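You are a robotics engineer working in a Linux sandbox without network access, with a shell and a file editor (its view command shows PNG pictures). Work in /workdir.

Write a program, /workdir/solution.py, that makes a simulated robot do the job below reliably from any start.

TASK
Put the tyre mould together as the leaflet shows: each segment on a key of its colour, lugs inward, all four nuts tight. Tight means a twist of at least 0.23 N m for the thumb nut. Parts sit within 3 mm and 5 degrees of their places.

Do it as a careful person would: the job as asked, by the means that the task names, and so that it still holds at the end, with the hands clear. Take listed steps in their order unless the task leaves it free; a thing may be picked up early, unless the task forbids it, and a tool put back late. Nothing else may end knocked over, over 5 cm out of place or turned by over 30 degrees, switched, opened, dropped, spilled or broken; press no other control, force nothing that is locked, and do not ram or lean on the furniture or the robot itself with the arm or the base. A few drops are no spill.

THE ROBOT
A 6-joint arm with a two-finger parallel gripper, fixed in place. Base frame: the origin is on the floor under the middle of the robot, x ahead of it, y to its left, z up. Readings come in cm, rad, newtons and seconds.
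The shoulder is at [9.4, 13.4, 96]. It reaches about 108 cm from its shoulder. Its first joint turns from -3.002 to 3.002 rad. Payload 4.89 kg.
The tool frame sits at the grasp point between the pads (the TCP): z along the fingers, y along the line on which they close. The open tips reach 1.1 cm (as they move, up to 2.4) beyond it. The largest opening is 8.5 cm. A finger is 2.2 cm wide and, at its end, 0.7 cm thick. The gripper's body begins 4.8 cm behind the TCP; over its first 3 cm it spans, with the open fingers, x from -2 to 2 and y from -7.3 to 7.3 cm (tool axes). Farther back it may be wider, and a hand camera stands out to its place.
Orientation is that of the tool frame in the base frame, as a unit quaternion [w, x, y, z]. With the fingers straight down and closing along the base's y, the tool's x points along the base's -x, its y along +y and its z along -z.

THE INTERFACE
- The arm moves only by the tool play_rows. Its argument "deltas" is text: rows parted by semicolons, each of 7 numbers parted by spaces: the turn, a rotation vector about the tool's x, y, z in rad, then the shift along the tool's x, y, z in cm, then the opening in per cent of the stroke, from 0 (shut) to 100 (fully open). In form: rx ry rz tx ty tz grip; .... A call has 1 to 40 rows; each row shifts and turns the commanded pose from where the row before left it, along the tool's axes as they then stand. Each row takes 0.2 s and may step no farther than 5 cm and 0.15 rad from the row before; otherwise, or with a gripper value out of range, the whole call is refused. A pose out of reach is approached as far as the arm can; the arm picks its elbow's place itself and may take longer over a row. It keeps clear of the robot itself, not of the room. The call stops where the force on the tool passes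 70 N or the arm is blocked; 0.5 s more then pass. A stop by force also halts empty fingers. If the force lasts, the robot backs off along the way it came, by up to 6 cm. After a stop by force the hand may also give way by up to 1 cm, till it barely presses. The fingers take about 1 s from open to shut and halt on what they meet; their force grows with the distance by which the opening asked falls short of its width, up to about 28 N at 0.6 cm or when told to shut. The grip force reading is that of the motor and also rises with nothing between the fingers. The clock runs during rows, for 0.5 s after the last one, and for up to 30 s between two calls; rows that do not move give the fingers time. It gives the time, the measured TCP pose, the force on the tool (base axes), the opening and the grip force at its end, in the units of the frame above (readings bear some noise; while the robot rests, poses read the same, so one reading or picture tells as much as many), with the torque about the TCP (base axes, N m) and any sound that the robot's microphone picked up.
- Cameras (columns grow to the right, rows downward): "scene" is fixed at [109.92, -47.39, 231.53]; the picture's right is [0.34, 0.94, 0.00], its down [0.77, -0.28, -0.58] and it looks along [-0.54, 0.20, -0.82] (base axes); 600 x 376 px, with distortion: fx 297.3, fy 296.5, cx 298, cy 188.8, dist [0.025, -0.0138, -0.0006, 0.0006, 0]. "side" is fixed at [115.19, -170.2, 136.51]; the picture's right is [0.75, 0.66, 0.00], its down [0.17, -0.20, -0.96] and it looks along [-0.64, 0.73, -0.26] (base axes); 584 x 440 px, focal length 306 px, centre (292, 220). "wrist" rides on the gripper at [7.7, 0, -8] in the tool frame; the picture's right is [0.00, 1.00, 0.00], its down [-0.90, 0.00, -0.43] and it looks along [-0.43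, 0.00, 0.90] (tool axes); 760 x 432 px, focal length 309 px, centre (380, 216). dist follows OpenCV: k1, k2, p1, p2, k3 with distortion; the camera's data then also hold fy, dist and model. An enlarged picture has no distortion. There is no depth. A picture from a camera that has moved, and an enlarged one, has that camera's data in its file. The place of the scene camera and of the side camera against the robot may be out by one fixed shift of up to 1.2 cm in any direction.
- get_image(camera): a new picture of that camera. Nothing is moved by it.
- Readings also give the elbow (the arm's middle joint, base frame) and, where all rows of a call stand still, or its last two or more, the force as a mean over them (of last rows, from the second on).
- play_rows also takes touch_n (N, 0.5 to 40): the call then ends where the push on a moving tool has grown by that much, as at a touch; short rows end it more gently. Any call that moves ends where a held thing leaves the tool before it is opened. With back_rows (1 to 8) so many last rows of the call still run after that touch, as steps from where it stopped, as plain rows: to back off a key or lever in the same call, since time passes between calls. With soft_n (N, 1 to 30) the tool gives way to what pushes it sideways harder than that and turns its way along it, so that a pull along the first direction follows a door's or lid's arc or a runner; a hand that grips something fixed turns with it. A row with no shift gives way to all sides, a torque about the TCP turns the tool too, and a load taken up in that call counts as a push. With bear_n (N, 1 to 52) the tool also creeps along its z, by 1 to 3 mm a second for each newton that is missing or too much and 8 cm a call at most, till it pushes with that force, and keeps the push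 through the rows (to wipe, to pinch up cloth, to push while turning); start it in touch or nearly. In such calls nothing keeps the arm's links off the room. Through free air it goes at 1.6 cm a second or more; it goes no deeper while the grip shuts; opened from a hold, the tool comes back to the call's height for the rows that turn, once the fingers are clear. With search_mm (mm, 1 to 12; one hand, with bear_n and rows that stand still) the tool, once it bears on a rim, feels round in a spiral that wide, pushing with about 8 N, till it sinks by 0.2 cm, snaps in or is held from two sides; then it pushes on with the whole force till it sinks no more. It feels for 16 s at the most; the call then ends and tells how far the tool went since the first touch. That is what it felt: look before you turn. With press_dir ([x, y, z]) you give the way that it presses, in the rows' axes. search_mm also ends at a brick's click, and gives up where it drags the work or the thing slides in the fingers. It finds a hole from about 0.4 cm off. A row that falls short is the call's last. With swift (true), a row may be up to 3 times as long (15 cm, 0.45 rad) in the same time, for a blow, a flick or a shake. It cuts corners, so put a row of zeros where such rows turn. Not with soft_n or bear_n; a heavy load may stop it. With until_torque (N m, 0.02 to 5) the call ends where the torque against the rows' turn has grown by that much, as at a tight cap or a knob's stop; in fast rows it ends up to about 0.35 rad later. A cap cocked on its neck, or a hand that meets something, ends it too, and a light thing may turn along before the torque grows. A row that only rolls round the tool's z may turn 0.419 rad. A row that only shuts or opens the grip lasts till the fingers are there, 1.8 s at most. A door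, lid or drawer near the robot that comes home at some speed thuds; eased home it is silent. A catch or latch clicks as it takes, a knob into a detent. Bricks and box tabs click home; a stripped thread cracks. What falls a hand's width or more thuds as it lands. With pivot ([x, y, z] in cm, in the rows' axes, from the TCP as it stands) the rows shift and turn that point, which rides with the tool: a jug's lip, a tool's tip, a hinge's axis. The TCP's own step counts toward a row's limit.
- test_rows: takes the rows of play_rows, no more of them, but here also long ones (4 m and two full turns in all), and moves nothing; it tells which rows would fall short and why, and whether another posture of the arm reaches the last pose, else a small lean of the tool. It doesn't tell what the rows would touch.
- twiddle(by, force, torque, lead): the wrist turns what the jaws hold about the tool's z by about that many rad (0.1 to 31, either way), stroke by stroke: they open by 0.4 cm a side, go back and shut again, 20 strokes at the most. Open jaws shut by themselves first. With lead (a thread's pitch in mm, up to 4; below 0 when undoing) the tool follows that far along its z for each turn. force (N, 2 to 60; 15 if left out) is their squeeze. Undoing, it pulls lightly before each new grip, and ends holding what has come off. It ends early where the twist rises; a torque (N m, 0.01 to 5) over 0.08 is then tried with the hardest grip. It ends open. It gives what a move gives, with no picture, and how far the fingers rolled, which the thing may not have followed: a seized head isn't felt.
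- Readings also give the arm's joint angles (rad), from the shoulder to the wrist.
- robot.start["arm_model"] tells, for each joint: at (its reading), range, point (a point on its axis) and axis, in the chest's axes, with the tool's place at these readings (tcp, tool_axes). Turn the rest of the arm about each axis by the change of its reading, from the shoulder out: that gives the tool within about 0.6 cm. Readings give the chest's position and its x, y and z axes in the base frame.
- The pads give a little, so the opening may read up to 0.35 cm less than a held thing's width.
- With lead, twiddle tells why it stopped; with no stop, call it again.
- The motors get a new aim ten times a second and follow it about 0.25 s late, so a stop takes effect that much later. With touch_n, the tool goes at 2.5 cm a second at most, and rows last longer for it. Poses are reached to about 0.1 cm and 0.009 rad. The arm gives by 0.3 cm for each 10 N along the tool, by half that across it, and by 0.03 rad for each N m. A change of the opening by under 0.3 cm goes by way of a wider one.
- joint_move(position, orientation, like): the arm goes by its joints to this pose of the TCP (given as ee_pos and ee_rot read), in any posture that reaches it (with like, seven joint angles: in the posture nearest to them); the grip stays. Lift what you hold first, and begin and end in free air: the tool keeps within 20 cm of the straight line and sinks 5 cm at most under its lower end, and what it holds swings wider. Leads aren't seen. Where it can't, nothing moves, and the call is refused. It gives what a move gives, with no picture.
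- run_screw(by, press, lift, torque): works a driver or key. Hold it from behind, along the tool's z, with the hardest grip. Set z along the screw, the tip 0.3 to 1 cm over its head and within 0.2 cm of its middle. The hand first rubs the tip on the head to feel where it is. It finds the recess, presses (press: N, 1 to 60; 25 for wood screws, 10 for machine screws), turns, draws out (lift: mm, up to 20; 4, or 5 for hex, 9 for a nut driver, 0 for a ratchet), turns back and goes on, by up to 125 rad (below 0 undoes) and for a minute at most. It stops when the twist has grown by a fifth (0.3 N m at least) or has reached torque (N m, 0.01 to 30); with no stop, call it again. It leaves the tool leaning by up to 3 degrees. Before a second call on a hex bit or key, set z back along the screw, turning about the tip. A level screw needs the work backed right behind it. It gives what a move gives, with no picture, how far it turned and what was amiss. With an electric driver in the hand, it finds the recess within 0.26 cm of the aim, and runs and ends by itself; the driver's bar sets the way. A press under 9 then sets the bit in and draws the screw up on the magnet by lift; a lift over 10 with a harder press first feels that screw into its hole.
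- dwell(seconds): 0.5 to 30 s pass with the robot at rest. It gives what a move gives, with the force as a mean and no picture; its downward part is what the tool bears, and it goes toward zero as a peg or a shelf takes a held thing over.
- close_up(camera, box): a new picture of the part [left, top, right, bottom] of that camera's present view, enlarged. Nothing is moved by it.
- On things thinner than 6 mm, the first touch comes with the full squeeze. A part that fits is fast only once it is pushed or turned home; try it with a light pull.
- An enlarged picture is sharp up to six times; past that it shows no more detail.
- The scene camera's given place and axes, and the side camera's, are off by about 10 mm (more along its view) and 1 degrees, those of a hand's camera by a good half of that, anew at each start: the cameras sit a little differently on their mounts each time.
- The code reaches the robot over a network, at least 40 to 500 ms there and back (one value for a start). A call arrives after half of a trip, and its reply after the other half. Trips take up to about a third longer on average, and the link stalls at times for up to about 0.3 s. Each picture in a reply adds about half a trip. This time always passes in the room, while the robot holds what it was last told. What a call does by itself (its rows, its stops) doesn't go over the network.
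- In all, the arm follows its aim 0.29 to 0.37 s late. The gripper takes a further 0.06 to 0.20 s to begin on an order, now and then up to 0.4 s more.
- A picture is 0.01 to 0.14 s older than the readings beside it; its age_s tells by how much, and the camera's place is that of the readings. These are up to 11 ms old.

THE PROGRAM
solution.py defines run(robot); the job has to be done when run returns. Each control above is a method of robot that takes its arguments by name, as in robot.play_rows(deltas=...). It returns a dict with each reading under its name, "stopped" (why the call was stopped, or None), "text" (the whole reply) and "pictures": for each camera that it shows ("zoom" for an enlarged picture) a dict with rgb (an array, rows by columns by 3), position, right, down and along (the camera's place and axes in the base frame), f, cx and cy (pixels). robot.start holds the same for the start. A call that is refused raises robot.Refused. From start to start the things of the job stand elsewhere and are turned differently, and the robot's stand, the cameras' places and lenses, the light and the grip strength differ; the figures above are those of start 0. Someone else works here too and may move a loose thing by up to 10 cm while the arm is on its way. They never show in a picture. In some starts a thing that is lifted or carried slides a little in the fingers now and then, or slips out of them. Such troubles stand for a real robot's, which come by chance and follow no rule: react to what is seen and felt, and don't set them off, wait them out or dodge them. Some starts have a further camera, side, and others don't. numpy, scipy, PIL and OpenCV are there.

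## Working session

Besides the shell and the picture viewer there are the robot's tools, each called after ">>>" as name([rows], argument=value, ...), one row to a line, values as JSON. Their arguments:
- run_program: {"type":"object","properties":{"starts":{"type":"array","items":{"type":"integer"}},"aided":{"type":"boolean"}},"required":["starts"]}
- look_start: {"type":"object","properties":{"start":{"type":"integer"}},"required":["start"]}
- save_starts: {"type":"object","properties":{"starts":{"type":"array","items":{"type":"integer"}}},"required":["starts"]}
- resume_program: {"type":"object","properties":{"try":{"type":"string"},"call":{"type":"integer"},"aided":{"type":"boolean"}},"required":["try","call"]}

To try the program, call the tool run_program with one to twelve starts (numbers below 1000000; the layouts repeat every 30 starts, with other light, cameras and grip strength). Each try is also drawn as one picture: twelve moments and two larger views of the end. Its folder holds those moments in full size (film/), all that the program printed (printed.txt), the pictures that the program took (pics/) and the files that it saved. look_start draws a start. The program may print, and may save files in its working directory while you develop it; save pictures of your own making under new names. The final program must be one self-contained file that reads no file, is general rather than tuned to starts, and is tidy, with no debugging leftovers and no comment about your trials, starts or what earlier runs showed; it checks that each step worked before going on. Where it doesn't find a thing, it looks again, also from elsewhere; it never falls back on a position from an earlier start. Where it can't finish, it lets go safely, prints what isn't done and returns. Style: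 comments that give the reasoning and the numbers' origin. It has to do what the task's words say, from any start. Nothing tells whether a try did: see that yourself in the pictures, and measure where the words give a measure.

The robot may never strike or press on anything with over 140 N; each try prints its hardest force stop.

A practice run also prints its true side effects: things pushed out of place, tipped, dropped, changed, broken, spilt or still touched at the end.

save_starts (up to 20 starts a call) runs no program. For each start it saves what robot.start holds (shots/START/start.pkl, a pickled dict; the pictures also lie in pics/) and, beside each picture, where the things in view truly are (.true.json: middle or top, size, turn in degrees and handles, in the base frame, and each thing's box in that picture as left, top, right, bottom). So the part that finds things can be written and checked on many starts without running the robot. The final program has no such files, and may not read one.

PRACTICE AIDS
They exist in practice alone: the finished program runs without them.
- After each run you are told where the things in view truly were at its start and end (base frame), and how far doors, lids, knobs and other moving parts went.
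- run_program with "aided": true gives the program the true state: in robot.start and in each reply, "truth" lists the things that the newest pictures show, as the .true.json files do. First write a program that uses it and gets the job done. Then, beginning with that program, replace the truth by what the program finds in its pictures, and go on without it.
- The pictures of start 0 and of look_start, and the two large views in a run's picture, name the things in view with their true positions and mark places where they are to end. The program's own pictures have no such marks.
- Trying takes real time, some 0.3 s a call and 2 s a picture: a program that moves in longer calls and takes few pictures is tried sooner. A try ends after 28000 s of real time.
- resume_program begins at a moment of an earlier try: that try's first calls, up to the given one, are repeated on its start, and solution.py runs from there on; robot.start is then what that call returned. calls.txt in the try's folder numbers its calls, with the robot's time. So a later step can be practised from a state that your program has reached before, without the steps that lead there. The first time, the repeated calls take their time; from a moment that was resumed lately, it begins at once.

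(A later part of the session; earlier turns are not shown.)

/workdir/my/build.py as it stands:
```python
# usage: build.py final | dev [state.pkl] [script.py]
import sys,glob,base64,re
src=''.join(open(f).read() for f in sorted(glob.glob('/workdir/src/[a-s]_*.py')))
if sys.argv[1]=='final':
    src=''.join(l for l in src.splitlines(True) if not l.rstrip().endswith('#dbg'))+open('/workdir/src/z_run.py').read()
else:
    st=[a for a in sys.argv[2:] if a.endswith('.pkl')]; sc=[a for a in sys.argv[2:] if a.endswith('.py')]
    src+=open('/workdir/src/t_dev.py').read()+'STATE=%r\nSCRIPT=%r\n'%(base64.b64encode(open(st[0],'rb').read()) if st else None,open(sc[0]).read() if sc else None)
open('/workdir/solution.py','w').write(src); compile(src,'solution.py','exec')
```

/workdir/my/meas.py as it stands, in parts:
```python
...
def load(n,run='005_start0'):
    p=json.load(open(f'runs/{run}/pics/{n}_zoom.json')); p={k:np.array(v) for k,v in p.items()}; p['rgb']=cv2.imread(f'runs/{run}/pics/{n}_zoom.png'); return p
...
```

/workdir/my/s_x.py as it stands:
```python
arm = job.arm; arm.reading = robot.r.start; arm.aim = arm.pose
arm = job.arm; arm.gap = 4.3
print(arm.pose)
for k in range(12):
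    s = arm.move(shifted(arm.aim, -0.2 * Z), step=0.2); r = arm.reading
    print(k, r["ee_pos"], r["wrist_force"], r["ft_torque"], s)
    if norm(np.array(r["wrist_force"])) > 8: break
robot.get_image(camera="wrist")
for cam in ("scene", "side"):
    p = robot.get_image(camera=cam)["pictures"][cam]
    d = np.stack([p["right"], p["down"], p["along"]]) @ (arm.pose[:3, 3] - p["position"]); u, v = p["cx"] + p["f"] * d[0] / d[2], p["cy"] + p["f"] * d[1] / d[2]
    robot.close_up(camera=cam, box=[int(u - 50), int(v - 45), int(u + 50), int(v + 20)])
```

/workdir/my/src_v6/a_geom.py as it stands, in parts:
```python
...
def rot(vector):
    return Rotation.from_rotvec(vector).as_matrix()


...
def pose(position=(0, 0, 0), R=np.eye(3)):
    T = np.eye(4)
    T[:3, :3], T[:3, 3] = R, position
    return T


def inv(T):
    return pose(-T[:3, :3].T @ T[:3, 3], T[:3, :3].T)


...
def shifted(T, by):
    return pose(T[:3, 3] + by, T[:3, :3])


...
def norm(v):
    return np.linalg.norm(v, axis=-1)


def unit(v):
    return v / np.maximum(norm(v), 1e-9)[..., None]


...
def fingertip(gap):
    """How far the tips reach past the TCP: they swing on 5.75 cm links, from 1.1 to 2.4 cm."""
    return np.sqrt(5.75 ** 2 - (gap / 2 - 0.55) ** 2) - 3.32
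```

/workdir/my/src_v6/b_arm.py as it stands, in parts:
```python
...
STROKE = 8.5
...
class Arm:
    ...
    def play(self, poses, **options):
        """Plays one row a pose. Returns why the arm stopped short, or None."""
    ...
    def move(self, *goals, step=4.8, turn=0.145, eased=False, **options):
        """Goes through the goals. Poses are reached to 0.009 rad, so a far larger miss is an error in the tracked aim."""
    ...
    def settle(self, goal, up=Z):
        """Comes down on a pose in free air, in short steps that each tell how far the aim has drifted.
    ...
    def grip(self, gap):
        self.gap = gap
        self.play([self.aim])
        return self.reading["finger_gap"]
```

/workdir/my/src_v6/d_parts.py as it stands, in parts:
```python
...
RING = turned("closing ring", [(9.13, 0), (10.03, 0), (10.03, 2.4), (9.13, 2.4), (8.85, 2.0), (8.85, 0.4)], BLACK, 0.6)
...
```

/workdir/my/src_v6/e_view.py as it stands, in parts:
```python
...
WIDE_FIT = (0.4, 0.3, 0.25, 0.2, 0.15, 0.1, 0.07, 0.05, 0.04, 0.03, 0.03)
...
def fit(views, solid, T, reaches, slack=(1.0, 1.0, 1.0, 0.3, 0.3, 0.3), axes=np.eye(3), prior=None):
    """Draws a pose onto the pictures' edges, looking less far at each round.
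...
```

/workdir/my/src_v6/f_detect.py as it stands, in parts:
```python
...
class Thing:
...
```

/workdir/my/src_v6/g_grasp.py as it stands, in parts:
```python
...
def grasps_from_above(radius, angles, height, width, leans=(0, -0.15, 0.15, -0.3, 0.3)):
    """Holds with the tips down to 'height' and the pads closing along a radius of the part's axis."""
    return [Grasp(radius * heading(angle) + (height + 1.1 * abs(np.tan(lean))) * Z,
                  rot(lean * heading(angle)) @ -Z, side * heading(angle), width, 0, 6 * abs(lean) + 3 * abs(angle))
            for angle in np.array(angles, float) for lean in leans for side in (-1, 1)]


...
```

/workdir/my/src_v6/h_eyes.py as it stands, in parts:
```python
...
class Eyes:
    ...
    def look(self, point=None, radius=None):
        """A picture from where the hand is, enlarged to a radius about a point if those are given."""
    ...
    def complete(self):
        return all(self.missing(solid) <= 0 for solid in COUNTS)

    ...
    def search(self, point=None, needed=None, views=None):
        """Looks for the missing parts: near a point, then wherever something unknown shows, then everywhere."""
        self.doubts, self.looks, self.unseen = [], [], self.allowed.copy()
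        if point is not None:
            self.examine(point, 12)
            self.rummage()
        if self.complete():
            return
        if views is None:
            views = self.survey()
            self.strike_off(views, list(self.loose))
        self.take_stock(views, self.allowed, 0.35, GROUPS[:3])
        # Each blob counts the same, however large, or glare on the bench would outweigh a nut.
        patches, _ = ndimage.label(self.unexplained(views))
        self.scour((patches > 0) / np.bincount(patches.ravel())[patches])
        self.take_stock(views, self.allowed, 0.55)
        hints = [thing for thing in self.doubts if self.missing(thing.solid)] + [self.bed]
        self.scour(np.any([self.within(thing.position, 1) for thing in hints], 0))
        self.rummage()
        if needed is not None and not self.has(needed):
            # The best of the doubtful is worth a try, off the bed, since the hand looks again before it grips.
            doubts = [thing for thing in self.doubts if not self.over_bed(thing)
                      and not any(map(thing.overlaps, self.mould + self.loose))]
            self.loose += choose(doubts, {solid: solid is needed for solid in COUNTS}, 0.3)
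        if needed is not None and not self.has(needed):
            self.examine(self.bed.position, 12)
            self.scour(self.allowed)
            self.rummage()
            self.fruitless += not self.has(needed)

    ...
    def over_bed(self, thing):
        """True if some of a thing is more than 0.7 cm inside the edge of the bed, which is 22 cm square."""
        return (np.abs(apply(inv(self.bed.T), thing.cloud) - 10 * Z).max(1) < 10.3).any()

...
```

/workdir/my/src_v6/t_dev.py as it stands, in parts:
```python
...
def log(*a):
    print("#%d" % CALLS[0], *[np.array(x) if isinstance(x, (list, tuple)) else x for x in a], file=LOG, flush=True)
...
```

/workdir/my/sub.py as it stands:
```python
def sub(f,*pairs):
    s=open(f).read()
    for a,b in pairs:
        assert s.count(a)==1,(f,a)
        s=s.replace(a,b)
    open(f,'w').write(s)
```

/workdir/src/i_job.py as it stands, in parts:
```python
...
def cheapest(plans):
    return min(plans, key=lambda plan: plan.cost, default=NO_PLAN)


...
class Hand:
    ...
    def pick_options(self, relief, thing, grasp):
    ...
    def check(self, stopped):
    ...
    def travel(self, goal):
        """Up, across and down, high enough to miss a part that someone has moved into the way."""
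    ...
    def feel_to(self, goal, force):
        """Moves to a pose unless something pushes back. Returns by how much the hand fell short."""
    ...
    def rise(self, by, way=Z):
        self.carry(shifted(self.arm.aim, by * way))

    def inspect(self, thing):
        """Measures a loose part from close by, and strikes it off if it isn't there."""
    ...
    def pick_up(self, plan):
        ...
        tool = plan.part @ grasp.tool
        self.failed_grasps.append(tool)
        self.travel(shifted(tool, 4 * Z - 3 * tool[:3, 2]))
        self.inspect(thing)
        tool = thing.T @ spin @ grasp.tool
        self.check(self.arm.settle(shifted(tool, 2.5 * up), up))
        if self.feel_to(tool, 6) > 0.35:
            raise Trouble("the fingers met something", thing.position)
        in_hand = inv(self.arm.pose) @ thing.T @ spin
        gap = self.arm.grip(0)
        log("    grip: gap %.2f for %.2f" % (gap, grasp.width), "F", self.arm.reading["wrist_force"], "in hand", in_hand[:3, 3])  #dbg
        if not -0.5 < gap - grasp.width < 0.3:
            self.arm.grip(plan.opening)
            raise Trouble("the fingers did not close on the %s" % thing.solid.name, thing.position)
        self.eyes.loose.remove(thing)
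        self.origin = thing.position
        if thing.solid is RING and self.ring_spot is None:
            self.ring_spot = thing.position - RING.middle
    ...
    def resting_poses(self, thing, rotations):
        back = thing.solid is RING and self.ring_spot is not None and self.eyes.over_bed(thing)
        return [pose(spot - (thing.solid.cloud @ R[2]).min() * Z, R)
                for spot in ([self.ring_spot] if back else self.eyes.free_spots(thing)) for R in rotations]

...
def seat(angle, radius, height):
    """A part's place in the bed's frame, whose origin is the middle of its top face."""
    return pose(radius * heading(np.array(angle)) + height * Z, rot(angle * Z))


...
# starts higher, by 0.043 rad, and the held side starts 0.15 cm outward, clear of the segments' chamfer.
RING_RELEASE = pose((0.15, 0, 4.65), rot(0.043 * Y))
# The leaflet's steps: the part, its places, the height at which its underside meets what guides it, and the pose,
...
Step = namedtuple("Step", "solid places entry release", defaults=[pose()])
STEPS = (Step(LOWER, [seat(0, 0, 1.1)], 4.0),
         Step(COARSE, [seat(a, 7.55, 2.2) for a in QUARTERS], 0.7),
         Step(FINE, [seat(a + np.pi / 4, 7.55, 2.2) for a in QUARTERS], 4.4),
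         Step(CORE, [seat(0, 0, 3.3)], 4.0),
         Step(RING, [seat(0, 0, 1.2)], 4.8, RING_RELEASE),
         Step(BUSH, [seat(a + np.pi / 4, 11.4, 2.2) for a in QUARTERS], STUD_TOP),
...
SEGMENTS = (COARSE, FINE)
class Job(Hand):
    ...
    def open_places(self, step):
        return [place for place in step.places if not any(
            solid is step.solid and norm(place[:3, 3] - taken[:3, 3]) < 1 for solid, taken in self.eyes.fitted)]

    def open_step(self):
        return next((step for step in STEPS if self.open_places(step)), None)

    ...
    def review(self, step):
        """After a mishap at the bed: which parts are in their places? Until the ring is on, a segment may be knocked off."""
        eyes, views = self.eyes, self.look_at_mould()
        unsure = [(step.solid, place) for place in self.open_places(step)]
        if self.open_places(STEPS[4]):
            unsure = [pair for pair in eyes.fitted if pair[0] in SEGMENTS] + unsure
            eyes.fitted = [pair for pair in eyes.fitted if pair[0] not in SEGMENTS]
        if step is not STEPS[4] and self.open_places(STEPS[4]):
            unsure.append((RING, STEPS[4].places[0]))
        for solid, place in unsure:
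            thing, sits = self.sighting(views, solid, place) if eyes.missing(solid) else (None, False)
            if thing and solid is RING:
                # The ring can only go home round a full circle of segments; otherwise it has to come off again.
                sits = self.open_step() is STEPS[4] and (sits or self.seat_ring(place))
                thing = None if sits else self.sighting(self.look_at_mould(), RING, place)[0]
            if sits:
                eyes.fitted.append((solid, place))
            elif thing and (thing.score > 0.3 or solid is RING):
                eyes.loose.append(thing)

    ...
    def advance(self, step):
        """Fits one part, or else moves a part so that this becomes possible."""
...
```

>>> resume_program(try="runs/046_start111", call=450)

```text
start 111: the program ran to its end; ended at 3011 s after 1434 calls; force stops 3, the hardest at 82 N; side effects: tm ring is still touched; picture: runs/048_start111/film.png
truly, at the start (base frame, cm): keyed bed middle [53.0, 38.9, 78.4], turned -45.0 degrees; lower sidewall plate middle [81.3, 18.7, 75.9], turned -45.0 degrees; bead core middle [36.2, 33.4, 75.1], turned -45.0 degrees; closing ring middle [81.3, 18.7, 76.0], turned -45.0 degrees; upper sidewall plate middle [32.7, 68.1, 76.7], turned -45.0 degrees; coarse tread segment middle [8.7, 54.7, 75.5], turned 139.0 degrees; fine tread segment middle [70.7, 27.8, 77.0], turned 40.0 degrees; coarse tread segment middle [25.2, 55.3, 77.0], turned -45.0 degrees; fine tread segment middle [62.1, 17.5, 77.1], turned -43.0 degrees; coarse tread segment middle [7.1, 68.4, 76.2], turned 98.0 degrees; fine tread segment middle [63.5, 2.1, 76.8], turned -133.0 degrees; coarse tread segment middle [17.8, 61.7,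 77.0], turned -121.0 degrees; fine tread segment middle [79.1, -0.7, 76.8], turned -48.0 degrees; distance bush middle [44.4, 61.1, 77.0], turned -12.0 degrees; distance bush middle [24.5, 49.7, 77.0], turned 28.0 degrees; distance bush middle [53.9, 79.3, 76.2], turned 178.0 degrees
truly, at the end (base frame, cm): keyed bed middle [53.0, 38.9, 78.4], turned -45.0 degrees; lower sidewall plate middle [53.0, 38.9, 76.9], turned -37.0 degrees; bead core middle [53.0, 38.9, 79.1], turned -39.0 degrees; closing ring middle [66.4, 27.9, 83.6], turned 21.0 degrees; upper sidewall plate middle [32.7, 68.1, 76.7], turned -45.0 degrees; coarse tread segment middle [58.1, 43.9, 78.0], turned -45.0 degrees; fine tread segment middle [53.0, 31.7, 78.0], turned 180.0 degrees; coarse tread segment middle [48.0, 43.9, 78.0], turned 44.0 degrees; fine tread segment middle [60.2, 38.9, 78.0], turned -90.0 degrees; coarse tread segment middle [47.9, 33.8, 78.0], turned 135.0 degrees; fine tread segment middle [45.9, 38.9, 78.0], turned 90.0 degrees; coarse tread segment middle [58.1, 33.8, 78.0], turned -136.0 degrees; fine tread segment middle [53.1, 46.0, 78.0], turned 1.0 degrees; distance bush middle [44.4, 61.1, 77.0], turned -12.0 degrees; distance bush middle [24.5, 49.7, 77.0], turned 28.0 degrees; distance bush middle [53.9, 79.3, 76.2], turned 178.0 degrees
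Trouble: the closing ring slipped out
Trouble: the closing ring slipped out
Trouble: the closing ring has slid in the fingers
Trouble: the closing ring slipped out
Trouble: the closing ring slipped out
Trouble: the closing ring slipped out
Trouble: the closing ring slipped out
Trouble: the closing ring slipped out
Trouble: stopped in row 16: the force on the tool passed its limit at 74 N (the readings are from after the stop); the commanded pose is now the measured one
Trouble: the closing ring slipped out
Trouble: stopped in row 16: the force on the tool passed its limit at 78 N (the readings are from after the stop); the commanded pose is now the measured one
Trouble: the closing ring slipped out
Trouble: stopped in row 16: the force on the tool passed its limit at 82 N (the readings are from after the stop); the commanded pose is now the measured one
Trouble: the closing ring slipped out
Trouble: the closing ring slipped out
Trouble: the closing ring slipped out
real 3000 cpu 1123 robot 3011 MB 648
```

```bash
cd /workdir; grep -v -E "sighting: (coarse|fine)|found|seed" runs/048_start111/log.txt | cut -c1-175 | head -120
```

```text
#460     bed: moved [0. 0. 0.] -0.0 deg score 0.32 for 0.33
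#460     sighting: closing ring off [ 0.36 -0.09  2.57] turned [ 5.43 14.03  0.28] score 0.68 judged 0.63
#469     bed: moved [ 0.01 -0.    0.  ] 0.0 deg score 0.33 for 0.33
#469     sighting: closing ring off [ 0.35 -0.09  2.55] turned [ 5.51 13.81  1.58] score 0.69 judged 0.65
#478   look at [56.01 38.83] 3
#502   gone thumb nut [62.63 26.86 75.94]
#511   look at [49.59 86.58] 3
#520   look at [61.79  6.13] 3
#529   look at [20.37 47.87] 3
#538   look at [63.16 30.31] 3
#538     (not) thumb nut [62.16 29.83 75.33] tilt 55 score 0.29
#547   look at [99.25 38.23] 3
#556   look at [40.5  94.04] 3
#556     (not) thumb nut [61.88  5.71 74.95] tilt 92 score 0.38
#556     (not) thumb nut [52.67 29.94 84.63] tilt 98 score 0.31
#556 coarse segment
#556   aside: closing ring [0. 0. 1.] cost 1.1
#556   pick: cost 1.1 opening 2.7 [52.82 39.14 79.63] lean 15 t 957.7
#559     inspect: moved [ 0.02  0.06 -0.01] tilt 14.9 score 0.47 judged 0.26
#564     feel: short -0.04 [-0.06 -0.01  0.04] F [ 0.   0.2 -0.5] 
#565     grip: gap 1.26 for 1.20 F [-0.6  1.4 -0.2] in hand [0.09 9.44 1.5 ]
#568   TROUBLE the closing ring slipped out [83.53 10.15 95.55]
#578   look at [74.85 23.19] 3
#611   look at [88.1  7.3] 3
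#620   look at [61.79  6.55] 3
#629   look at [20.59 47.66] 3
#638   look at [99.03 37.17] 3
#647   look at [50.24 90.18] 3
#647     (not) thumb nut [53.17 90.42 76.6 ] tilt 37 score 0.30
#656   look at [40.5  94.46] 3
#656     (not) thumb nut [59.23  8.39 75.18] tilt 96 score 0.36
#665   look at [53.01 38.83] 3
#665     (not) thumb nut [53.17 90.42 76.6 ] tilt 37 score 0.30
#665     (not) thumb nut [47.88 37.83 80.76] tilt 73 score 0.29
#665     (not) thumb nut [53.1  90.34 76.69] tilt 37 score 0.30
#665 coarse segment
#665   pick: cost 1.1 opening 4.4 [60.66 31.05 78.03] lean 10 t 1141.0
#668     inspect: moved [-0.18  0.32 -0.04] tilt 0.8 score 0.61 judged 0.61
#673     feel: short 0.02 [-0.    0.04 -0.03] F [ 0.6  0.6 -1. ] 
#674     grip: gap 2.89 for 2.90 F [ 0.1  1.1 -0.1] in hand [-0.02 -0.18  2.29]
#678     hold: moved [ 0.09 -0.03 -0.15] turned [-1.9   0.87 -0.6 ] score 0.66 gap 2.89
#683     feel: short 0.25 [-0.02  0.01 -0.25] F [-2.   0.3  5.6] 
#685     feel: short 0.00 [ 0.    0.   -0.12] F [ 1.1 -1.7  2.1] 
#688 fine segment
#688   pick: cost 20.7 opening 4.4 [53.26 28.96 78.1 ] lean 18 t 1208.6
#691     inspect: moved [0.05 0.04 0.01] tilt 0.5 score 0.59 judged 0.57
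#696     feel: short -0.00 [ 0.02 -0.02  0.  ] F [-0.4 -0.6  0.8] 
#697     grip: gap 2.88 for 2.90 F [ 0.2  2.7 -0.6] in hand [-1.05 -0.11  3.35]
#701     hold: moved [ 0.03 -0.06 -0.03] turned [0.66 0.49 0.24] score 0.67 gap 2.88
#706     feel: short 0.25 [ 0.   -0.02 -0.25] F [-0.8 -1.   5. ] 
#708     feel: short 0.11 [ 0.01  0.11 -0.1 ] F [ 0.  -0.4  0.8] 
#711 closing ring
#711   pick: cost 1.3 opening 2.7 [82.18 11.33 76.23] lean 0 t 1245.2
#714     inspect: moved [ 0.01  0.08 -0.05] tilt 0.1 score 0.73 judged 0.58
#719     feel: short -0.00 [-0. -0.  0.] F [ 0.5  0.  -0.2] 
#720     grip: gap 1.24 for 1.20 F [ 1.2  0.2 -0.8] in hand [-0.   -9.45  1.5 ]
#723   TROUBLE the closing ring slipped out [56.09 41.18 89.93]
#733     bed: moved [ 0.    0.   -0.02] 0.0 deg score 0.40 for 0.40
#733     sighting: closing ring off [-0.1   0.02  0.35] turned [ -2.32 -14.9   -0.21] score 0.22 judged 0.08
#742   look at [65.01 27.69] 3
#742     (not) thumb nut [62.16 29.87 75.31] tilt 54 score 0.33
#742     (not) thumb nut [54.32 32.11 80.19] tilt 42 score 0.26
#742     (not) fine segment [60.12 37.53 82.94] tilt 150 score 0.31
#775   look at [50.64 83.82] 3
#784   look at [61.57  6.34] 3
#793   look at [20.8  47.45] 3
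#802   look at [56.19 38.18] 3
#811   look at [53.01 38.83] 3
#820   look at [45.64 54.35] 3
#829   look at [33.27 35.73] 3
#838   look at [80.35 33.42] 3
#847   look at [59.87 57.47] 3
#856   look at [76.89 16.04] 3
#865   look at [52.28 16.99] 3
#874   look at [50.79 69.18] 3
#883   look at [93.04 23.61] 3
#892   look at [33.96 49.52] 3
#901   look at [15.34 61.89] 3
#910   look at [77.03 -0.29] 3
#919   look at [72.98 46.82] 3
#928   look at [42.34 24.45] 3
#937   look at [91.49  7.71] 3
#946   look at [21.35 79.27] 3
#955   look at [36.01 86.63] 3
#964   look at [96.91 36.33] 3
#973   look at [ 4.56 72.33] 3
#982   look at [89.3  -9.25] 3
#991   look at [103.82  14.02] 3
#1000   look at [21.62 94.33] 3
#1009   look at [103.75  -2.95] 3
#1018   look at [ 6.74 87.6 ] 3
#1027   look at [ 76.98 -13.02] 3
#1036   look at [ 4.29 58.54] 3
#1045   look at [26.35 58.03] 3
#1054   look at [64.8  16.72] 3
#1063   look at [41.28 76.22] 3
#1072   look at [-8.99 78.33] 3
#1081   look at [ 88.61 -23.04] 3
#1090   look at [66.62 -4.71] 3
#1099   look at [43.05 94.88] 3
#1108   look at [104.08  26.54] 3
#1117   look at [32.24 98.1 ] 3
#1126   look at [58.67 76.57] 3
#1135   look at [-5.01 67.07] 3
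#1144   look at [11.24 98.4 ] 3
#1153   look at [62.8 47.7] 3
#1162   look at [11.05 50.46] 3
#1171   look at [ 99.26 -12.47] 3
#1180   look at [23.3  37.68] 3
#1180 fine segment
#1180   aside: closing ring [0. 0. 1.] cost 0.8
#1180   pick: cost 0.8 opening 2.7 [61.81 33.99 79.81] lean 17 t 1892.9
#1183     inspect: moved [ 0.01 -0.01  0.02] tilt 17.3 score 0.71 judged 0.52
#1188     feel: short -0.12 [0.07 0.05 0.12] F [ 1.  -0.4 -0.4] 
#1189     grip: gap 1.30 for 1.20 F [ 0.3 -0.3  0.6] in hand [-0.04  9.51  1.37]
#1193     hold: moved [0.16 0.26 0.5 ] turned [-1.78 -2.89 -0.32] score 0.30 gap 1.41
#1193   TROUBLE the closing ring has slid in the fingers [80.28  9.1  82.51]
#1195   TROUBLE the closing ring slipped out [69.09 19.26 92.57]
#1205     bed: moved [ 0.01 -0.01 -0.05] 0.0 deg score 0.41 for 0.41
#1205     sighting: closing ring off [-0.19 -0.19  1.09] turned [ 9.93 -5.78  0.92] score 0.22 judged 0.08
```

```bash
cd /workdir; grep -v -E "sighting: (coarse|fine)|found|seed|look at|\(not\)|bed: moved|feel:" runs/048_start111/log.txt | cut -c1-150 | awk 'NR>52'; echo; for c in 565 720 1189; do sed -n "$c,$((c+4))p" runs/048_start111/calls.txt | tr '\n' '|'; echo; done; echo; grep -h -A8 "^#[0-9]* closing ring" runs/044_start*/log.txt runs/041_start*/log.txt | grep -E "grip:|hold:" | cut -c1-130
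```

```text
#1313     sighting: closing ring off [-0.04  0.    1.83] turned [ 0.33 -0.09 -0.  ] score 0.20 judged 0.08
#1322 closing ring
#1322   aside: closing ring [0. 0. 1.] cost 0.9
#1322   pick: cost 0.9 opening 2.7 [59.28 35.81 79.87] lean 21 t 2145.0
#1325     inspect: moved [ 0.02 -0.02  0.01] tilt 21.2 score 0.67 judged 0.48
#1331     grip: gap 1.28 for 1.20 F [0.  0.9 0.6] in hand [0.08 9.48 1.57]
#1334   TROUBLE the closing ring slipped out [71.78 16.32 88.57]
#1344     sighting: closing ring off [-0.13  0.01  0.43] turned [ -2.61 -14.54  -0.25] score 0.21 judged 0.07
#1353 closing ring
#1353   pick: cost 0.9 opening 2.7 [71.77 24.37 76.2 ] lean 0 t 2195.6
#1356     inspect: moved [0.03 0.05 0.02] tilt 0.3 score 0.68 judged 0.55
#1362     grip: gap 1.20 for 1.20 F [-0.2  1.1  0.9] in hand [-0.01  9.45  1.59]
#1365   TROUBLE stopped in row 16: the force on the tool passed its limit at 74 N (the readings are from after the stop); the commanded pose is now th
#1372     resync [ 0.46 -0.39 -0.14] [-12.1  -18.6   -0.67]
#1380   gone closing ring [81.44 18.39 76.88]
#1404 closing ring
#1404   pick: cost 0.9 opening 2.7 [67.06 19.21 76.14] lean 0 t 2266.0
#1407     inspect: moved [0.03 0.08 0.01] tilt 0.1 score 0.73 judged 0.55
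#1413     grip: gap 1.25 for 1.20 F [1.  0.4 0.2] in hand [0.   9.46 1.48]
#1416   TROUBLE the closing ring slipped out [61.13 22.49 90.14]
#1426     sighting: closing ring off [-0.14 -0.06  0.53] turned [ 5.93 -4.93  0.04] score 0.22 judged 0.07
#1435   gone thumb nut [63.51 32.34 75.42]
#1495 closing ring
#1495   pick: cost 0.8 opening 2.7 [71.05 26.67 76.18] lean 0 t 2400.2
#1498     inspect: moved [0.04 0.09 0.03] tilt 0.2 score 0.71 judged 0.56
#1504     grip: gap 1.25 for 1.20 F [ 0.8  1.  -0.4] in hand [-0.01  9.47  1.56]
#1507   TROUBLE stopped in row 16: the force on the tool passed its limit at 78 N (the readings are from after the stop); the commanded pose is now th
#1509   TROUBLE the closing ring slipped out [67.96 20.85 93.21]
#1588 closing ring
#1588   pick: cost 0.8 opening 2.7 [69.19 24.44 76.19] lean 0 t 2539.1
#1591     inspect: moved [0.01 0.02 0.03] tilt 0.2 score 0.71 judged 0.56
#1597     grip: gap 1.26 for 1.20 F [-0.1  0.7 -0.2] in hand [-0.01  9.44  1.5 ]
#1600   TROUBLE stopped in row 16: the force on the tool passed its limit at 82 N (the readings are from after the stop); the commanded pose is now th
#1689 closing ring
#1689   pick: cost 0.8 opening 2.7 [67.97 23.23 76.13] lean 0 t 2689.9
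#1692     inspect: moved [-0.02  0.05  0.02] tilt 0.1 score 0.70 judged 0.56
#1698     grip: gap 1.22 for 1.20 F [-0.4  1.9  0.1] in hand [-0.03  9.49  1.5 ]
#1701   TROUBLE the closing ring slipped out [65.64 20.32 93.3 ]
#1704     resync [0.14 0.01 0.41] [-14.49 -23.8   -3.69]
#1763 closing ring
#1763   pick: cost 0.8 opening 2.7 [65.91 21.23 76.13] lean 0 t 2809.1
#1766     inspect: moved [ 0.03 -0.01  0.02] tilt 0.1 score 0.72 judged 0.53
#1772     grip: gap 1.24 for 1.20 F [-0.3  1.2 -0.9] in hand [-0.03  9.4   1.53]
#1775   TROUBLE the closing ring slipped out [61.4  22.13 90.3 ]
#1785     sighting: closing ring off [-0.13  0.04  0.48] turned [ -3.93 -14.27   1.62] score 0.21 judged 0.06
#1872 closing ring
#1872   pick: cost 0.8 opening 2.7 [69.99 25.86 76.13] lean 0 t 2972.8
#1875     inspect: moved [0.04 0.05 0.03] tilt 0.1 score 0.72 judged 0.52
#1881     grip: gap 1.23 for 1.20 F [0.2 3.  0.4] in hand [0.05 9.54 1.56]
#1884   TROUBLE the closing ring slipped out [65.24 22.12 93.52]

565 1003.9 s play_rows|566 1005.5 s play_rows|567 1005.9 s test_rows|568 1012.1 s play_rows|569 1013.4 s play_rows|
720 1260.2 s play_rows|721 1261.9 s play_rows|722 1262.3 s test_rows|723 1268.2 s play_rows|724 1269.4 s play_rows|
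1189 1938.4 s play_rows|1190 1940.1 s play_rows|1191 1940.5 s test_rows|1192 1946.7 s play_rows|1193 1947.1 s close_up|

#390     grip: gap 1.22 for 1.20 F [1.  0.5 0.4] in hand [-0.06 -9.46  1.51]
#394     hold: moved [ 0.05 -0.03  0.2 ] turned [-1.15 -0.54 -1.11] score 0.64 gap 1.22
#451     grip: gap 1.20 for 1.20 F [ 0.8 -0.2 -1. ] in hand [ 0.   -9.49  1.52]
#455     hold: moved [0.04 0.01 0.19] turned [-0.59 -0.36 -1.54] score 0.66 gap 1.2
#520     grip: gap 1.25 for 1.20 F [ 0.3  0.6 -0.2] in hand [0.03 9.48 1.54]
#524     hold: moved [ 0.02 -0.    0.15] turned [ 0.68 -0.2   0.  ] score 0.67 gap 1.25
#437     grip: gap 1.25 for 1.20 F [-0.7 -1.5  0.3] in hand [ 0.09 -9.52  1.34]
#441     hold: moved [ 0.   -0.03  0.22] turned [-0.53  0.12  1.18] score 0.68 gap 1.25
#366     grip: gap 1.25 for 1.20 F [-0.3  0.6  0.6] in hand [-0.02 -9.45  1.49]
#370     hold: moved [0.11 0.05 0.29] turned [-1.21  0.31 -0.38] score 0.68 gap 1.25
#400     grip: gap 1.25 for 1.20 F [-0.3  0.1 -0.6] in hand [ 0.05 -9.47  1.48]
#404     hold: moved [-0.09  0.1   0.36] turned [-1.46 -0.5  -0.2 ] score 0.65 gap 1.25
#375     grip: gap 1.25 for 1.20 F [-0.4 -0.4  0.5] in hand [ 0.04 -9.42  1.37]
#379     hold: moved [ 0.06 -0.01  0.23] turned [-0.98  0.5  -0.31] score 0.69 gap 1.25
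#380     grip: gap 1.26 for 1.20 F [-0.9  0.5  0.5] in hand [ 0.04 -9.44  1.54]
#384     hold: moved [-0.08 -0.    0.32] turned [-1.61 -0.05  1.47] score 0.56 gap 1.28
#429     grip: gap 1.23 for 1.20 F [0.5 1.2 0.1] in hand [-0.02 -9.45  1.51]
#433     hold: moved [-0.06 -0.03  0.19] turned [-0.98 -0.6  -1.06] score 0.69 gap 1.23
#434     grip: gap 1.25 for 1.20 F [ 0.5 -1.7 -0.2] in hand [-0.1  -9.52  1.5 ]
#438     hold: moved [0.08 0.05 0.17] turned [-0.57 -0.06  2.02] score 0.65 gap 1.25
#391     grip: gap 1.24 for 1.20 F [0.1 0.6 0.5] in hand [-0.07 -9.54  1.43]
#395     hold: moved [ 0.17 -0.06  0.31] turned [-1.26  0.19 -1.85] score 0.60 gap 1.24
```

```bash
cd /workdir; python3 - <<'E'
import pickle,numpy as np
S=pickle.load(open('/workdir/my/s111.pkl','rb')); R=pickle.load(open('/workdir/my/s111_raw.pkl','rb'))
R['base']=S['base']; R['loose']=R['loose']+[t for t in S['loose'] if t[0] in('bush','thumb nut')]
def P(x,y,z):
    T=np.eye(4); T[:3,3]=x,y,z; return T
R['loose']+=[('fine segment',P(70.7,27.8,77),1),('fine segment',P(62.1,17.5,77),1),('fine segment',P(63.5,2.1,77),1),('fine segment',P(79.1,-.7,77),1)]
pickle.dump(R,open('/workdir/my/s111_raw.pkl','wb'))
E
cat > my/s_creep.py <<'E'
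arm, eyes = job.arm, job.eyes
arm.reading = robot.r.start; arm.aim = arm.pose; arm.gap = STROKE
ring = [t for t in eyes.loose if t.solid is RING][0]
def watch(tag, guess):
    v = eyes.look(); tool = arm.pose
    T, s = max((fit([v], RING, tool @ pose(R=rot(a * X)) @ guess, WIDE_FIT, (.5, .5, .5, .1, .1, .1)) for a in (-0.05, 0, 0.05)), key=lambda p: p[1])
    L = inv(tool) @ T; g = L[:3, 3] - 9.44 * unit(np.cross(np.cross(L[:3, 2], L[:3, 3] * (0, 1, 0)), L[:3, 2]))
    r = arm.reading
    print("  %s t %.1f grip-point z %.2f droop %.1f gap %.2f gf %.1f Fz %.1f M %.3f s %.2f" % (tag, r["t"] - t0, g[2], np.degrees(np.arcsin(abs(L[1, 2]))), r["finger_gap"], r["gripper_force"], r["wrist_force"][2], norm(np.array(r["ft_torque"])), s), r["stopped"] or "")
    return L
for name, height, pitch in (("now", -0.9, 0), ("board", -1.3, 0), ("corner", -1.3, 0.5)):
    try:
        grasp = grasps_from_above(9.44, [0], -0.9, 1.2, [0])[0]
        relief = eyes.relief(without=ring)
        plan = cheapest(p for p in job.pick_options(relief, ring, grasp) if p.opening < 2.2)
        spin = inv(ring.T) @ plan.part; tool = plan.part @ grasp.tool
        arm.gap = plan.opening
        job.travel(shifted(tool, 7 * Z)); job.inspect(ring)
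        tool = ring.T @ spin @ grasp.tool
        if pitch:
            tip = pose(fingertip(1.2) * Z)
            tool = shifted(tool @ tip @ pose(R=rot(pitch * Y)) @ inv(tip), 1.1 * np.sin(pitch) * Z)
        job.check(arm.settle(shifted(tool, 2.5 * Z)))
        short = job.feel_to(shifted(tool, (height + 0.9 - 0.3 * (height < -1)) * Z), 3)
        print(name, "cost %.1f short %.2f below nominal %.2f F" % (plan.cost, short, tool[2, 3] - arm.pose[2, 3]), arm.reading["wrist_force"])
        if short: arm.aim = arm.pose; arm.move(shifted(arm.aim, 0.05 * Z))
        arm.grip(0); t0 = arm.reading["t"]; low = arm.aim; L = watch("shut", inv(arm.pose) @ ring.T)
        arm.move(shifted(low, 2.5 * Z), step=0.7); L = watch("up", L)
        for k in range(4):
            arm.play([arm.aim] * 12); L = watch("still", L)
        for k in range(3):
            arm.move(shifted(low, 8 * Z), shifted(low, 2.5 * Z), step=3, eased=True); L = watch("moved", L)
    except Trouble as e:
        print("trouble", e)
    arm.move(shifted(low, 0.3 * Z), step=0.5, touch_n=6); arm.grip(2.2); job.rise(7)
E
python3 my/build.py dev my/s111_raw.pkl my/s_creep.py
```

```text
(no output)
```

>>> resume_program(try="runs/046_start111", call=1)

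```text
start 111: the program ran to its end; ended at 153 s after 89 calls; force stops 0; side effects: none; picture: runs/049_start111/film.png
truly, at the start (base frame, cm): keyed bed middle [53.0, 38.9, 78.4], turned -45.0 degrees; lower sidewall plate middle [81.3, 18.7, 75.9], turned -45.0 degrees; bead core middle [36.2, 33.4, 75.1], turned -45.0 degrees; closing ring middle [81.3, 18.7, 76.0], turned -45.0 degrees; upper sidewall plate middle [32.7, 68.1, 76.7], turned -45.0 degrees; coarse tread segment middle [8.7, 54.7, 75.5], turned 139.0 degrees; fine tread segment middle [70.7, 27.8, 77.0], turned 40.0 degrees; coarse tread segment middle [25.2, 55.3, 77.0], turned -45.0 degrees; fine tread segment middle [62.1, 17.5, 77.1], turned -43.0 degrees; coarse tread segment middle [7.1, 68.4, 76.2], turned 98.0 degrees; fine tread segment middle [63.5, 2.1, 76.8], turned -133.0 degrees; coarse tread segment middle [17.8, 61.7, 77.0], turned -121.0 degrees; fine tread segment middle [79.1, -0.7, 76.8], turned -48.0 degrees; distance bush middle [44.4, 61.1, 77.0], turned -12.0 degrees; distance bush middle [24.5, 49.7, 77.0], turned 28.0 degrees; distance bush middle [53.9, 79.3, 76.2], turned 178.0 degrees
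truly, at the end (base frame, cm): keyed bed middle [53.0, 38.9, 78.4], turned -45.0 degrees; lower sidewall plate middle [81.3, 18.7, 75.9], turned -45.0 degrees; bead core middle [36.2, 33.4, 75.1], turned -45.0 degrees; closing ring middle [82.0, 18.4, 76.0], turned -47.0 degrees; upper sidewall plate middle [32.7, 68.1, 76.7], turned -45.0 degrees; coarse tread segment middle [8.7, 54.7, 75.5], turned 139.0 degrees; fine tread segment middle [70.7, 27.8, 77.0], turned 40.0 degrees; coarse tread segment middle [25.2, 55.3, 77.0], turned -45.0 degrees; fine tread segment middle [62.1, 17.5, 77.1], turned -43.0 degrees; coarse tread segment middle [7.1, 68.4, 76.2], turned 98.0 degrees; fine tread segment middle [63.4, 2.0, 76.8], turned -133.0 degrees; coarse tread segment middle [17.8, 61.7, 77.0], turned -121.0 degrees; fine tread segment middle [79.1, -0.7, 76.8], turned -48.0 degrees; distance bush middle [44.4, 61.1, 77.0], turned -12.0 degrees; distance bush middle [24.5, 49.7, 77.0], turned 28.0 degrees; distance bush middle [53.9, 79.3, 76.2], turned 178.0 degrees
now cost 2.8 short 0.00 below nominal 0.02 F [-0.5, -0.2, -0.1]
  shut t 0.0 grip-point z 1.69 droop 0.4 gap 1.23 gf 20.0 Fz 1.0 M 0.116 s 0.60 
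  up t 2.4 grip-point z 0.98 droop 0.1 gap 1.36 gf 19.8 Fz -4.3 M 0.320 s 0.32 
  still t 6.4 grip-point z 0.90 droop 0.3 gap 1.36 gf 19.5 Fz -3.9 M 0.290 s 0.32 
  still t 10.4 grip-point z 0.88 droop 0.4 gap 1.36 gf 19.8 Fz -3.5 M 0.240 s 0.32 
  still t 14.4 grip-point z 0.88 droop 0.4 gap 1.36 gf 19.8 Fz -4.2 M 0.280 s 0.33 
  still t 18.4 grip-point z 0.87 droop 0.4 gap 1.36 gf 19.7 Fz -3.3 M 0.250 s 0.33 
  moved t 22.4 grip-point z 1.02 droop 0.0 gap 1.30 gf 19.2 Fz -1.9 M 0.070 s 0.33 
  moved t 26.4 grip-point z 1.29 droop 2.6 gap 1.29 gf 19.9 Fz -2.2 M 0.059 s 0.31 
  moved t 30.3 grip-point z 1.63 droop 1.4 gap 1.18 gf 20.0 Fz -1.6 M 0.051 s 0.33 
board cost 2.8 short 0.14 below nominal 0.56 F [-0.4, 0.2, 0.7]
  shut t 0.0 grip-point z 1.55 droop 1.3 gap 1.24 gf 19.8 Fz 0.0 M 0.050 s 0.52 
  up t 2.4 grip-point z 1.18 droop 1.5 gap 1.24 gf 19.9 Fz -4.0 M 0.420 s 0.70 
  still t 6.3 grip-point z 1.17 droop 1.5 gap 1.24 gf 20.5 Fz -3.8 M 0.413 s 0.69 
  still t 10.3 grip-point z 1.17 droop 1.6 gap 1.24 gf 20.2 Fz -4.2 M 0.421 s 0.70 
  still t 14.3 grip-point z 1.17 droop 1.6 gap 1.24 gf 19.3 Fz -5.2 M 0.391 s 0.70 
  still t 18.3 grip-point z 1.17 droop 1.7 gap 1.24 gf 19.6 Fz -4.1 M 0.401 s 0.70 
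  moved t 22.3 grip-point z 1.16 droop 1.6 gap 1.24 gf 20.1 Fz -4.6 M 0.433 s 0.69 
  moved t 26.3 grip-point z 1.16 droop 1.7 gap 1.30 gf 20.0 Fz -4.0 M 0.441 s 0.71 
  moved t 30.3 grip-point z 1.16 droop 1.8 gap 1.30 gf 20.0 Fz -4.6 M 0.372 s 0.69 
corner cost 2.8 short 0.17 below nominal 0.53 F [0.7, 0.0, -0.2]
  shut t 0.0 grip-point z 1.85 droop 0.3 gap 1.28 gf 19.9 Fz 1.0 M 0.201 s 0.52 
  up t 2.5 grip-point z 2.81 droop 5.0 gap 1.38 gf 19.4 Fz -3.9 M 0.390 s 0.34 
  still t 6.5 grip-point z 3.03 droop 3.9 gap 1.38 gf 20.1 Fz -3.7 M 0.421 s 0.37 
  still t 10.5 grip-point z 3.13 droop 4.1 gap 1.38 gf 19.9 Fz -4.2 M 0.411 s 0.37 
  still t 14.4 grip-point z 3.19 droop 4.0 gap 1.38 gf 19.9 Fz -4.1 M 0.420 s 0.38 
  still t 18.4 grip-point z 3.16 droop 3.9 gap 1.38 gf 19.8 Fz -4.6 M 0.430 s 0.38 
  moved t 22.4 grip-point z 3.14 droop 3.5 gap 1.38 gf 19.7 Fz -3.7 M 0.400 s 0.38 
  moved t 26.4 grip-point z 3.16 droop 3.3 gap 1.38 gf 19.9 Fz -4.3 M 0.431 s 0.37 
  moved t 30.4 grip-point z 2.96 droop 2.6 gap 1.38 gf 19.7 Fz -3.6 M 0.371 s 0.36 
real 178 cpu 5 robot 153 MB 358
```

```bash
cd /workdir; for f in runs/04[14]_start*/log.txt runs/040_start*/log.txt; do g=$(grep -m1 "wring" $f | sed 's/.*grip \([0-9.]*\).*/\1/'); echo "$(dirname $f | cut -c6-) grip $g: $(awk '/^#[0-9]+ closing ring/{p=1} /^#[0-9]+ bush/{p=0} p' $f | grep -E 'hold:|feel:|sighting: closing' | sed 's/^#[0-9]* *//; s/score.*//; s/ F \[.*\] / /; s/sighting: closing ring//; s/hold: moved//;s/feel: short \([-0-9.]*\) [^a-z]*/\1 /' | tr '\n' ' ' | tr -s ' ' | cut -c1-260)"; done; cat my/s_rel.py
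```

```text
041_start14 grip 29.4: -0.19 [ 0.06 -0.01 0.23] turned [-0.98 0.5 -0.31] 0.00 off [0.08 0.04 0.07] turned [-0.26 0.18 -0.02] 
041_start15 grip : 
041_start19 grip 27.9: 0.03 [-0.08 -0. 0.32] turned [-1.61 -0.05 1.47] 0.03 off [-0.05 0.02 0.15] turned [-0.41 0.1 0.01] 
041_start20 grip 34.1: -0.01 [-0.06 -0.03 0.19] turned [-0.98 -0.6 -1.06] 0.01 off [-0.11 0.03 0.1 ] turned [-0.12 -0.03 -0. ] 
041_start23 grip 41.4: -0.02 [0.08 0.05 0.17] turned [-0.57 -0.06 2.02] -0.11 off [0. 0.1 0.07] turned [-0.26 0.01 0.01] 
041_start24 grip 34.7: -0.06 [ 0.17 -0.06 0.31] turned [-1.26 0.19 -1.85] 0.04 off [ 0.01 -0.07 0.05] turned [-0.35 -0.05 -0.01] 
044_start1 grip 33.3: -0.04 [ 0.05 -0.03 0.2 ] turned [-1.15 -0.54 -1.11] 0.03 off [0.01 0.01 0.03] turned [-0.23 0.16 0.01] 
044_start25 grip 43.8: 0.00 [0.04 0.01 0.19] turned [-0.59 -0.36 -1.54] -0.04 off [-0.04 0.14 0.09] turned [-0.96 0.04 -0.05] 
044_start26 grip 38.4: 0.00 [ 0.02 -0. 0.15] turned [ 0.68 -0.2 0. ] -0.00 off [0.13 0.01 0.06] turned [ 0.29 0.13 -0.01] 
044_start27 grip 40.0: -0.16 [ 0. -0.03 0.22] turned [-0.53 0.12 1.18] 0.10 off [ 0.02 -0.09 0.1 ] turned [-0.11 0.58 -0.03] 
044_start38 grip 33.8: -0.02 [0.11 0.05 0.29] turned [-1.21 0.31 -0.38] -0.05 off [-0.1 0.03 0.08] turned [-0.25 -0.21 -0.02] 
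044_start4 grip 25.8: -0.06 [-0.09 0.1 0.36] turned [-1.46 -0.5 -0.2 ] -0.03 off [ 0.1 -0.01 0.06] turned [-0.25 0.13 -0.01] 
040_start10 grip 23.1: 
MODE, FORCE, OVER, PRE, OUT = 'low', 1.6, 0.2, 5, 1
arm = job.arm; arm.reading = robot.r.start; arm.aim = arm.pose; arm.gap = 0; eyes = job.eyes; bed = eyes.bed.T
def ring(tag):
    t = robot.get_image(camera="scene").get("truth")
    g = lambda n: np.array([x for x in t if n in x["name"]][0]["centre"])
    print(tag, "RING", (g("closing ring") - g("keyed bed"))[:2], "underside %.2f" % (g("closing ring")[2] - 77.0), [x["tilt"] for x in t if "closing" in x["name"]], "segs", sorted({x["centre"][2] for x in t if "segment" in x["name"]}), "gap", arm.reading["finger_gap"], "F", arm.reading["wrist_force"], arm.reading["ft_torque"])
if OUT: 
    T = arm.pose; out = unit((T[:3, 3] - bed[:3, 3]) * (1, 1, 0))
    goal = pose(T[:3, 3], rot(np.radians(PRE) * np.cross(Z, out)) @ T[:3, :3]); tip = fingertip(1.25)
    arm.move(shifted(goal, tip * (T[:3, 2] - goal[:3, 2]) + (OUT - 1) * out), turn=0.02); robot.dwell(seconds=1.0)
arm.grip(1.98); job.rise(7); arm.gap = STROKE; ring("released")
def see():
    views = job.look_at_mould(); goal = bed @ STEPS[4].places[0]
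    starts = [goal] + [goal @ pose(10.5 * a * Z, rot(a * heading(b))) for a in (0.1, 0.19) for b in np.arange(8) * np.pi / 4]
    T, score = max((fit(views, RING, s, WIDE_FIT, (0.3, 0.3, 0.5, 0.1, 0.1, 0.1)) for s in starts), key=lambda p: p[1])
    print("seen", (inv(goal) @ T)[:3, 3], "tilt %.1f score %.2f" % (np.degrees(tilt(T)), score)); return T
for attempt in range(2):
    T = see()
    if T[2, 3] - bed[2, 3] < 1.5: break
    high = azimuth(-T[:3, 2]); off = wrap(high - azimuth(bed[:3, 0]), np.pi / 2); angle = high - off + np.clip(off, -0.55, 0.55)
    R = rot(swing(Z, T[:3, 2])) @ rot(angle * Z); ringT = pose(T[:3, 3], R)
    if MODE == "press":
        point = apply(ringT, (10.1, 0, 1.2)); tool = min((pose(point + fingertip(0) * Z, hand(angle + turn)) for turn in (0, np.pi)), key=lambda T: abs(arm.posture(T).last))
        arm.grip(0); job.travel(shifted(tool, 3 * Z)); arm.settle(shifted(tool, 0.8 * Z))
        print("short", job.feel_to(shifted(tool, (bed[2, 3] + 2.3 - point[2]) * Z), FORCE)); ring("pressed"); job.rise(8); arm.grip(STROKE)
    elif MODE == "low":
        off = wrap(high + np.pi - azimuth(bed[:3, 0]), np.pi / 2); angle = high + np.pi - off + np.clip(off, -OVER, OVER); print("off", off)
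        tool = min((pose(bed[:3, 3] + 8.15 * heading(angle) + (1.2 + fingertip(4.2)) * Z, hand(angle + turn)) for turn in (np.pi / 2, -np.pi / 2)), key=lambda T: abs(arm.posture(T).last))
        arm.gap = 5.6; job.travel(shifted(tool, 5 * Z)); arm.settle(shifted(tool, 3.5 * Z))
        print("short", job.feel_to(tool, 6)); arm.grip(0); ring("pinched")
        for k in range(4): arm.move(shifted(arm.aim, FORCE / 4 * Z), step=0.3); ring("up %d" % k)
        print("short", job.feel_to(shifted(tool, -0.3 * Z), 10)); ring("down"); arm.grip(5.2); job.rise(8); arm.grip(STROKE)
    else:
        tool = min((ringT @ g.tool for g in GRASPS[RING]), key=lambda T: abs(arm.posture(T).last)); up = R[:, 2]
        arm.gap = 2.0; job.travel(shifted(tool, 5 * up)); arm.settle(shifted(tool, 2.8 * up), up)
        print("short", job.feel_to(tool, 4), "tip", arm.pose[2, 3] - fingertip(2.0) - bed[2, 3]); job.rise(0.1); arm.grip(0); ring("gripped")
        held = inv(arm.pose) @ ringT; under = apply(ringT, (9.13, 0, -1.2))[2] - bed[2, 3]
        level = pose(bed[:3, 3] + (under + 1.2) * Z + 0.05 * heading(angle), rot(np.radians(OVER) * np.cross(Z, heading(angle))) @ rot(angle * Z))
        level = shifted(level, (bed[2, 3] + under - apply(level, (9.13, 0, -1.2))[2]) * Z)
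        print(arm.move(level @ inv(held), turn=0.03, step=0.3)); ring("levelled under %.2f" % under)
        print("short", job.feel_to(shifted(arm.aim, -0.6 * Z), 4)); ring("lowered"); arm.grip(2.0); job.rise(7); arm.grip(STROKE)
    ring("after")
```

```bash
cd /workdir; python3 - <<'E'
exec(open('/workdir/my/sub.py').read())
sub('src/i_job.py',
('''        in_hand = inv(self.arm.pose) @ thing.T @ spin
''','''        if thing.solid is RING:
            # Its 4.3 N lever on the pads with 0.4 N m. A grip of 20 N bears that only over the wall's whole height,
            # so the tips feel for what it lies on.
            touched = self.feel_to(shifted(tool, -0.85 * up), 3)
            self.check(self.arm.move(shifted(self.arm.aim, (0.05 if touched else 0.3) * up)))
            log("    ring: touched %.2f deeper %.2f" % (touched, (tool - self.arm.pose)[2, 3]), self.arm.reading["wrist_force"])  #dbg
        in_hand = inv(self.arm.pose) @ thing.T @ spin
'''),
('self.ring_spot is not None and self.eyes.over_bed(thing)','self.ring_spot is not None and (self.held or self.eyes.over_bed(thing))'),
('''        unsure = [(step.solid, place) for place in self.open_places(step)]
        if self.open_places(STEPS[4]):
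''','''        steps = [other for other in STEPS if other is step or other.solid in (*SEGMENTS, RING)]
        unsure = [(other.solid, place) for other in steps for place in self.open_places(other)]
        if self.open_places(STEPS[4]):
'''),
('''        if step is not STEPS[4] and self.open_places(STEPS[4]):
            unsure.append((RING, STEPS[4].places[0]))
''',''),
('pose((0.15, 0, 4.65), rot(0.043 * Y))','pose((0.15, 0, 4.9), rot(0.043 * Y))'),
('Step(RING, [seat(0, 0, 1.2)], 4.8,','Step(RING, [seat(0, 0, 1.2)], 5.1,'),
)
sub('src/h_eyes.py',
('''        if self.complete():
            return
        if views is None:''','''        # What the ring hides, lying across the mould, will show once it is lifted off.
        if self.complete() or any(thing.solid is RING and self.over_bed(thing) for thing in self.loose):
            return
        if views is None:'''))
E
cat > my/s_flush.tpl <<'E'
arm, eyes = job.arm, job.eyes
arm.reading = robot.r.start; arm.aim = arm.pose; arm.gap = robot.r.start["finger_gap"]
eyes.loose.append(Thing(RING, pose((81.27, 18.57, 76.2))))
eyes.bed.T = shifted(eyes.bed.T, np.array(OFF))
job.advance(job.open_step())
print(open("log.txt").read())
E
(echo "OFF=(0,0,0)"; cat my/s_flush.tpl) > my/s_x.py; python3 my/build.py dev my/s111.pkl my/s_x.py
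```

```text
(no output)
```

>>> resume_program(try="runs/046_start111", call=400)

```text
start 111: the program ran to its end; ended at 747 s after 31 calls; force stops 0; side effects: none; picture: runs/050_start111/film.png
truly, at the start (base frame, cm): keyed bed middle [53.0, 38.9, 78.4], turned -45.0 degrees; lower sidewall plate middle [81.3, 18.7, 75.9], turned -45.0 degrees; bead core middle [36.2, 33.4, 75.1], turned -45.0 degrees; closing ring middle [81.3, 18.7, 76.0], turned -45.0 degrees; upper sidewall plate middle [32.7, 68.1, 76.7], turned -45.0 degrees; coarse tread segment middle [8.7, 54.7, 75.5], turned 139.0 degrees; fine tread segment middle [70.7, 27.8, 77.0], turned 40.0 degrees; coarse tread segment middle [25.2, 55.3, 77.0], turned -45.0 degrees; fine tread segment middle [62.1, 17.5, 77.1], turned -43.0 degrees; coarse tread segment middle [7.1, 68.4, 76.2], turned 98.0 degrees; fine tread segment middle [63.5, 2.1, 76.8], turned -133.0 degrees; coarse tread segment middle [17.8, 61.7, 77.0], turned -121.0 degrees; fine tread segment middle [79.1, -0.7, 76.8], turned -48.0 degrees; distance bush middle [44.4, 61.1, 77.0], turned -12.0 degrees; distance bush middle [24.5, 49.7, 77.0], turned 28.0 degrees; distance bush middle [53.9, 79.3, 76.2], turned 178.0 degrees
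truly, at the end (base frame, cm): keyed bed middle [53.0, 38.9, 78.4], turned -45.0 degrees; lower sidewall plate middle [53.0, 38.9, 76.9], turned -37.0 degrees; bead core middle [53.0, 38.9, 79.1], turned -39.0 degrees; closing ring middle [52.9, 38.8, 77.0], turned -33.0 degrees; upper sidewall plate middle [32.7, 68.1, 76.7], turned -45.0 degrees; coarse tread segment middle [58.1, 43.9, 78.0], turned -45.0 degrees; fine tread segment middle [53.1, 31.7, 78.0], turned 180.0 degrees; coarse tread segment middle [48.0, 44.0, 78.0], turned 45.0 degrees; fine tread segment middle [60.2, 38.9, 78.0], turned -90.0 degrees; coarse tread segment middle [48.0, 33.8, 78.0], turned 135.0 degrees; fine tread segment middle [45.9, 38.9, 78.0], turned 90.0 degrees; coarse tread segment middle [58.1, 33.8, 78.0], turned -135.0 degrees; fine tread segment middle [53.0, 46.1, 78.0], turned -1.0 degrees; distance bush middle [44.4, 61.1, 77.0], turned -12.0 degrees; distance bush middle [24.5, 49.7, 77.0], turned 28.0 degrees; distance bush middle [53.9, 79.3, 76.2], turned 178.0 degrees
#450   pick: cost 1.1 opening 2.7 [81.27 18.57 76.2 ] lean 0 t 699.7
#453     inspect: moved [-0.04  0.03 -0.02] tilt 0.1 score 0.74 judged 0.59
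#458     feel: short 0.00 [ 0.    0.07 -0.  ] F [ 1.   0.1 -0.2] 
#459     feel: short 0.29 [ 0.02  0.06 -0.29] F [0.3 0.1 0.2] touch
#460     ring: touched 0.29 deeper 0.56 [ 0.3 -0.2  0.3]
#461     grip: gap 1.20 for 1.20 F [ 0.4 -0.1  0. ] in hand [-0.07 -9.38  1.  ]
#465     hold: moved [ 0.19 -0.01  0.28] turned [-0.98 -0.22 -1.24] score 0.71 gap 1.2
#470     feel: short 0.05 [ 0.02  0.03 -0.05] F [-0.5 -0.2 -2.1] 
#481     bed: moved [-0.    0.01 -0.  ] -0.0 deg score 0.41 for 0.41
#481     sighting: closing ring off [-0.01  0.13  0.07] turned [-0.39  0.25  0.03] score 0.83 judged 0.52

real 47 cpu 7 robot 747 MB 355
```

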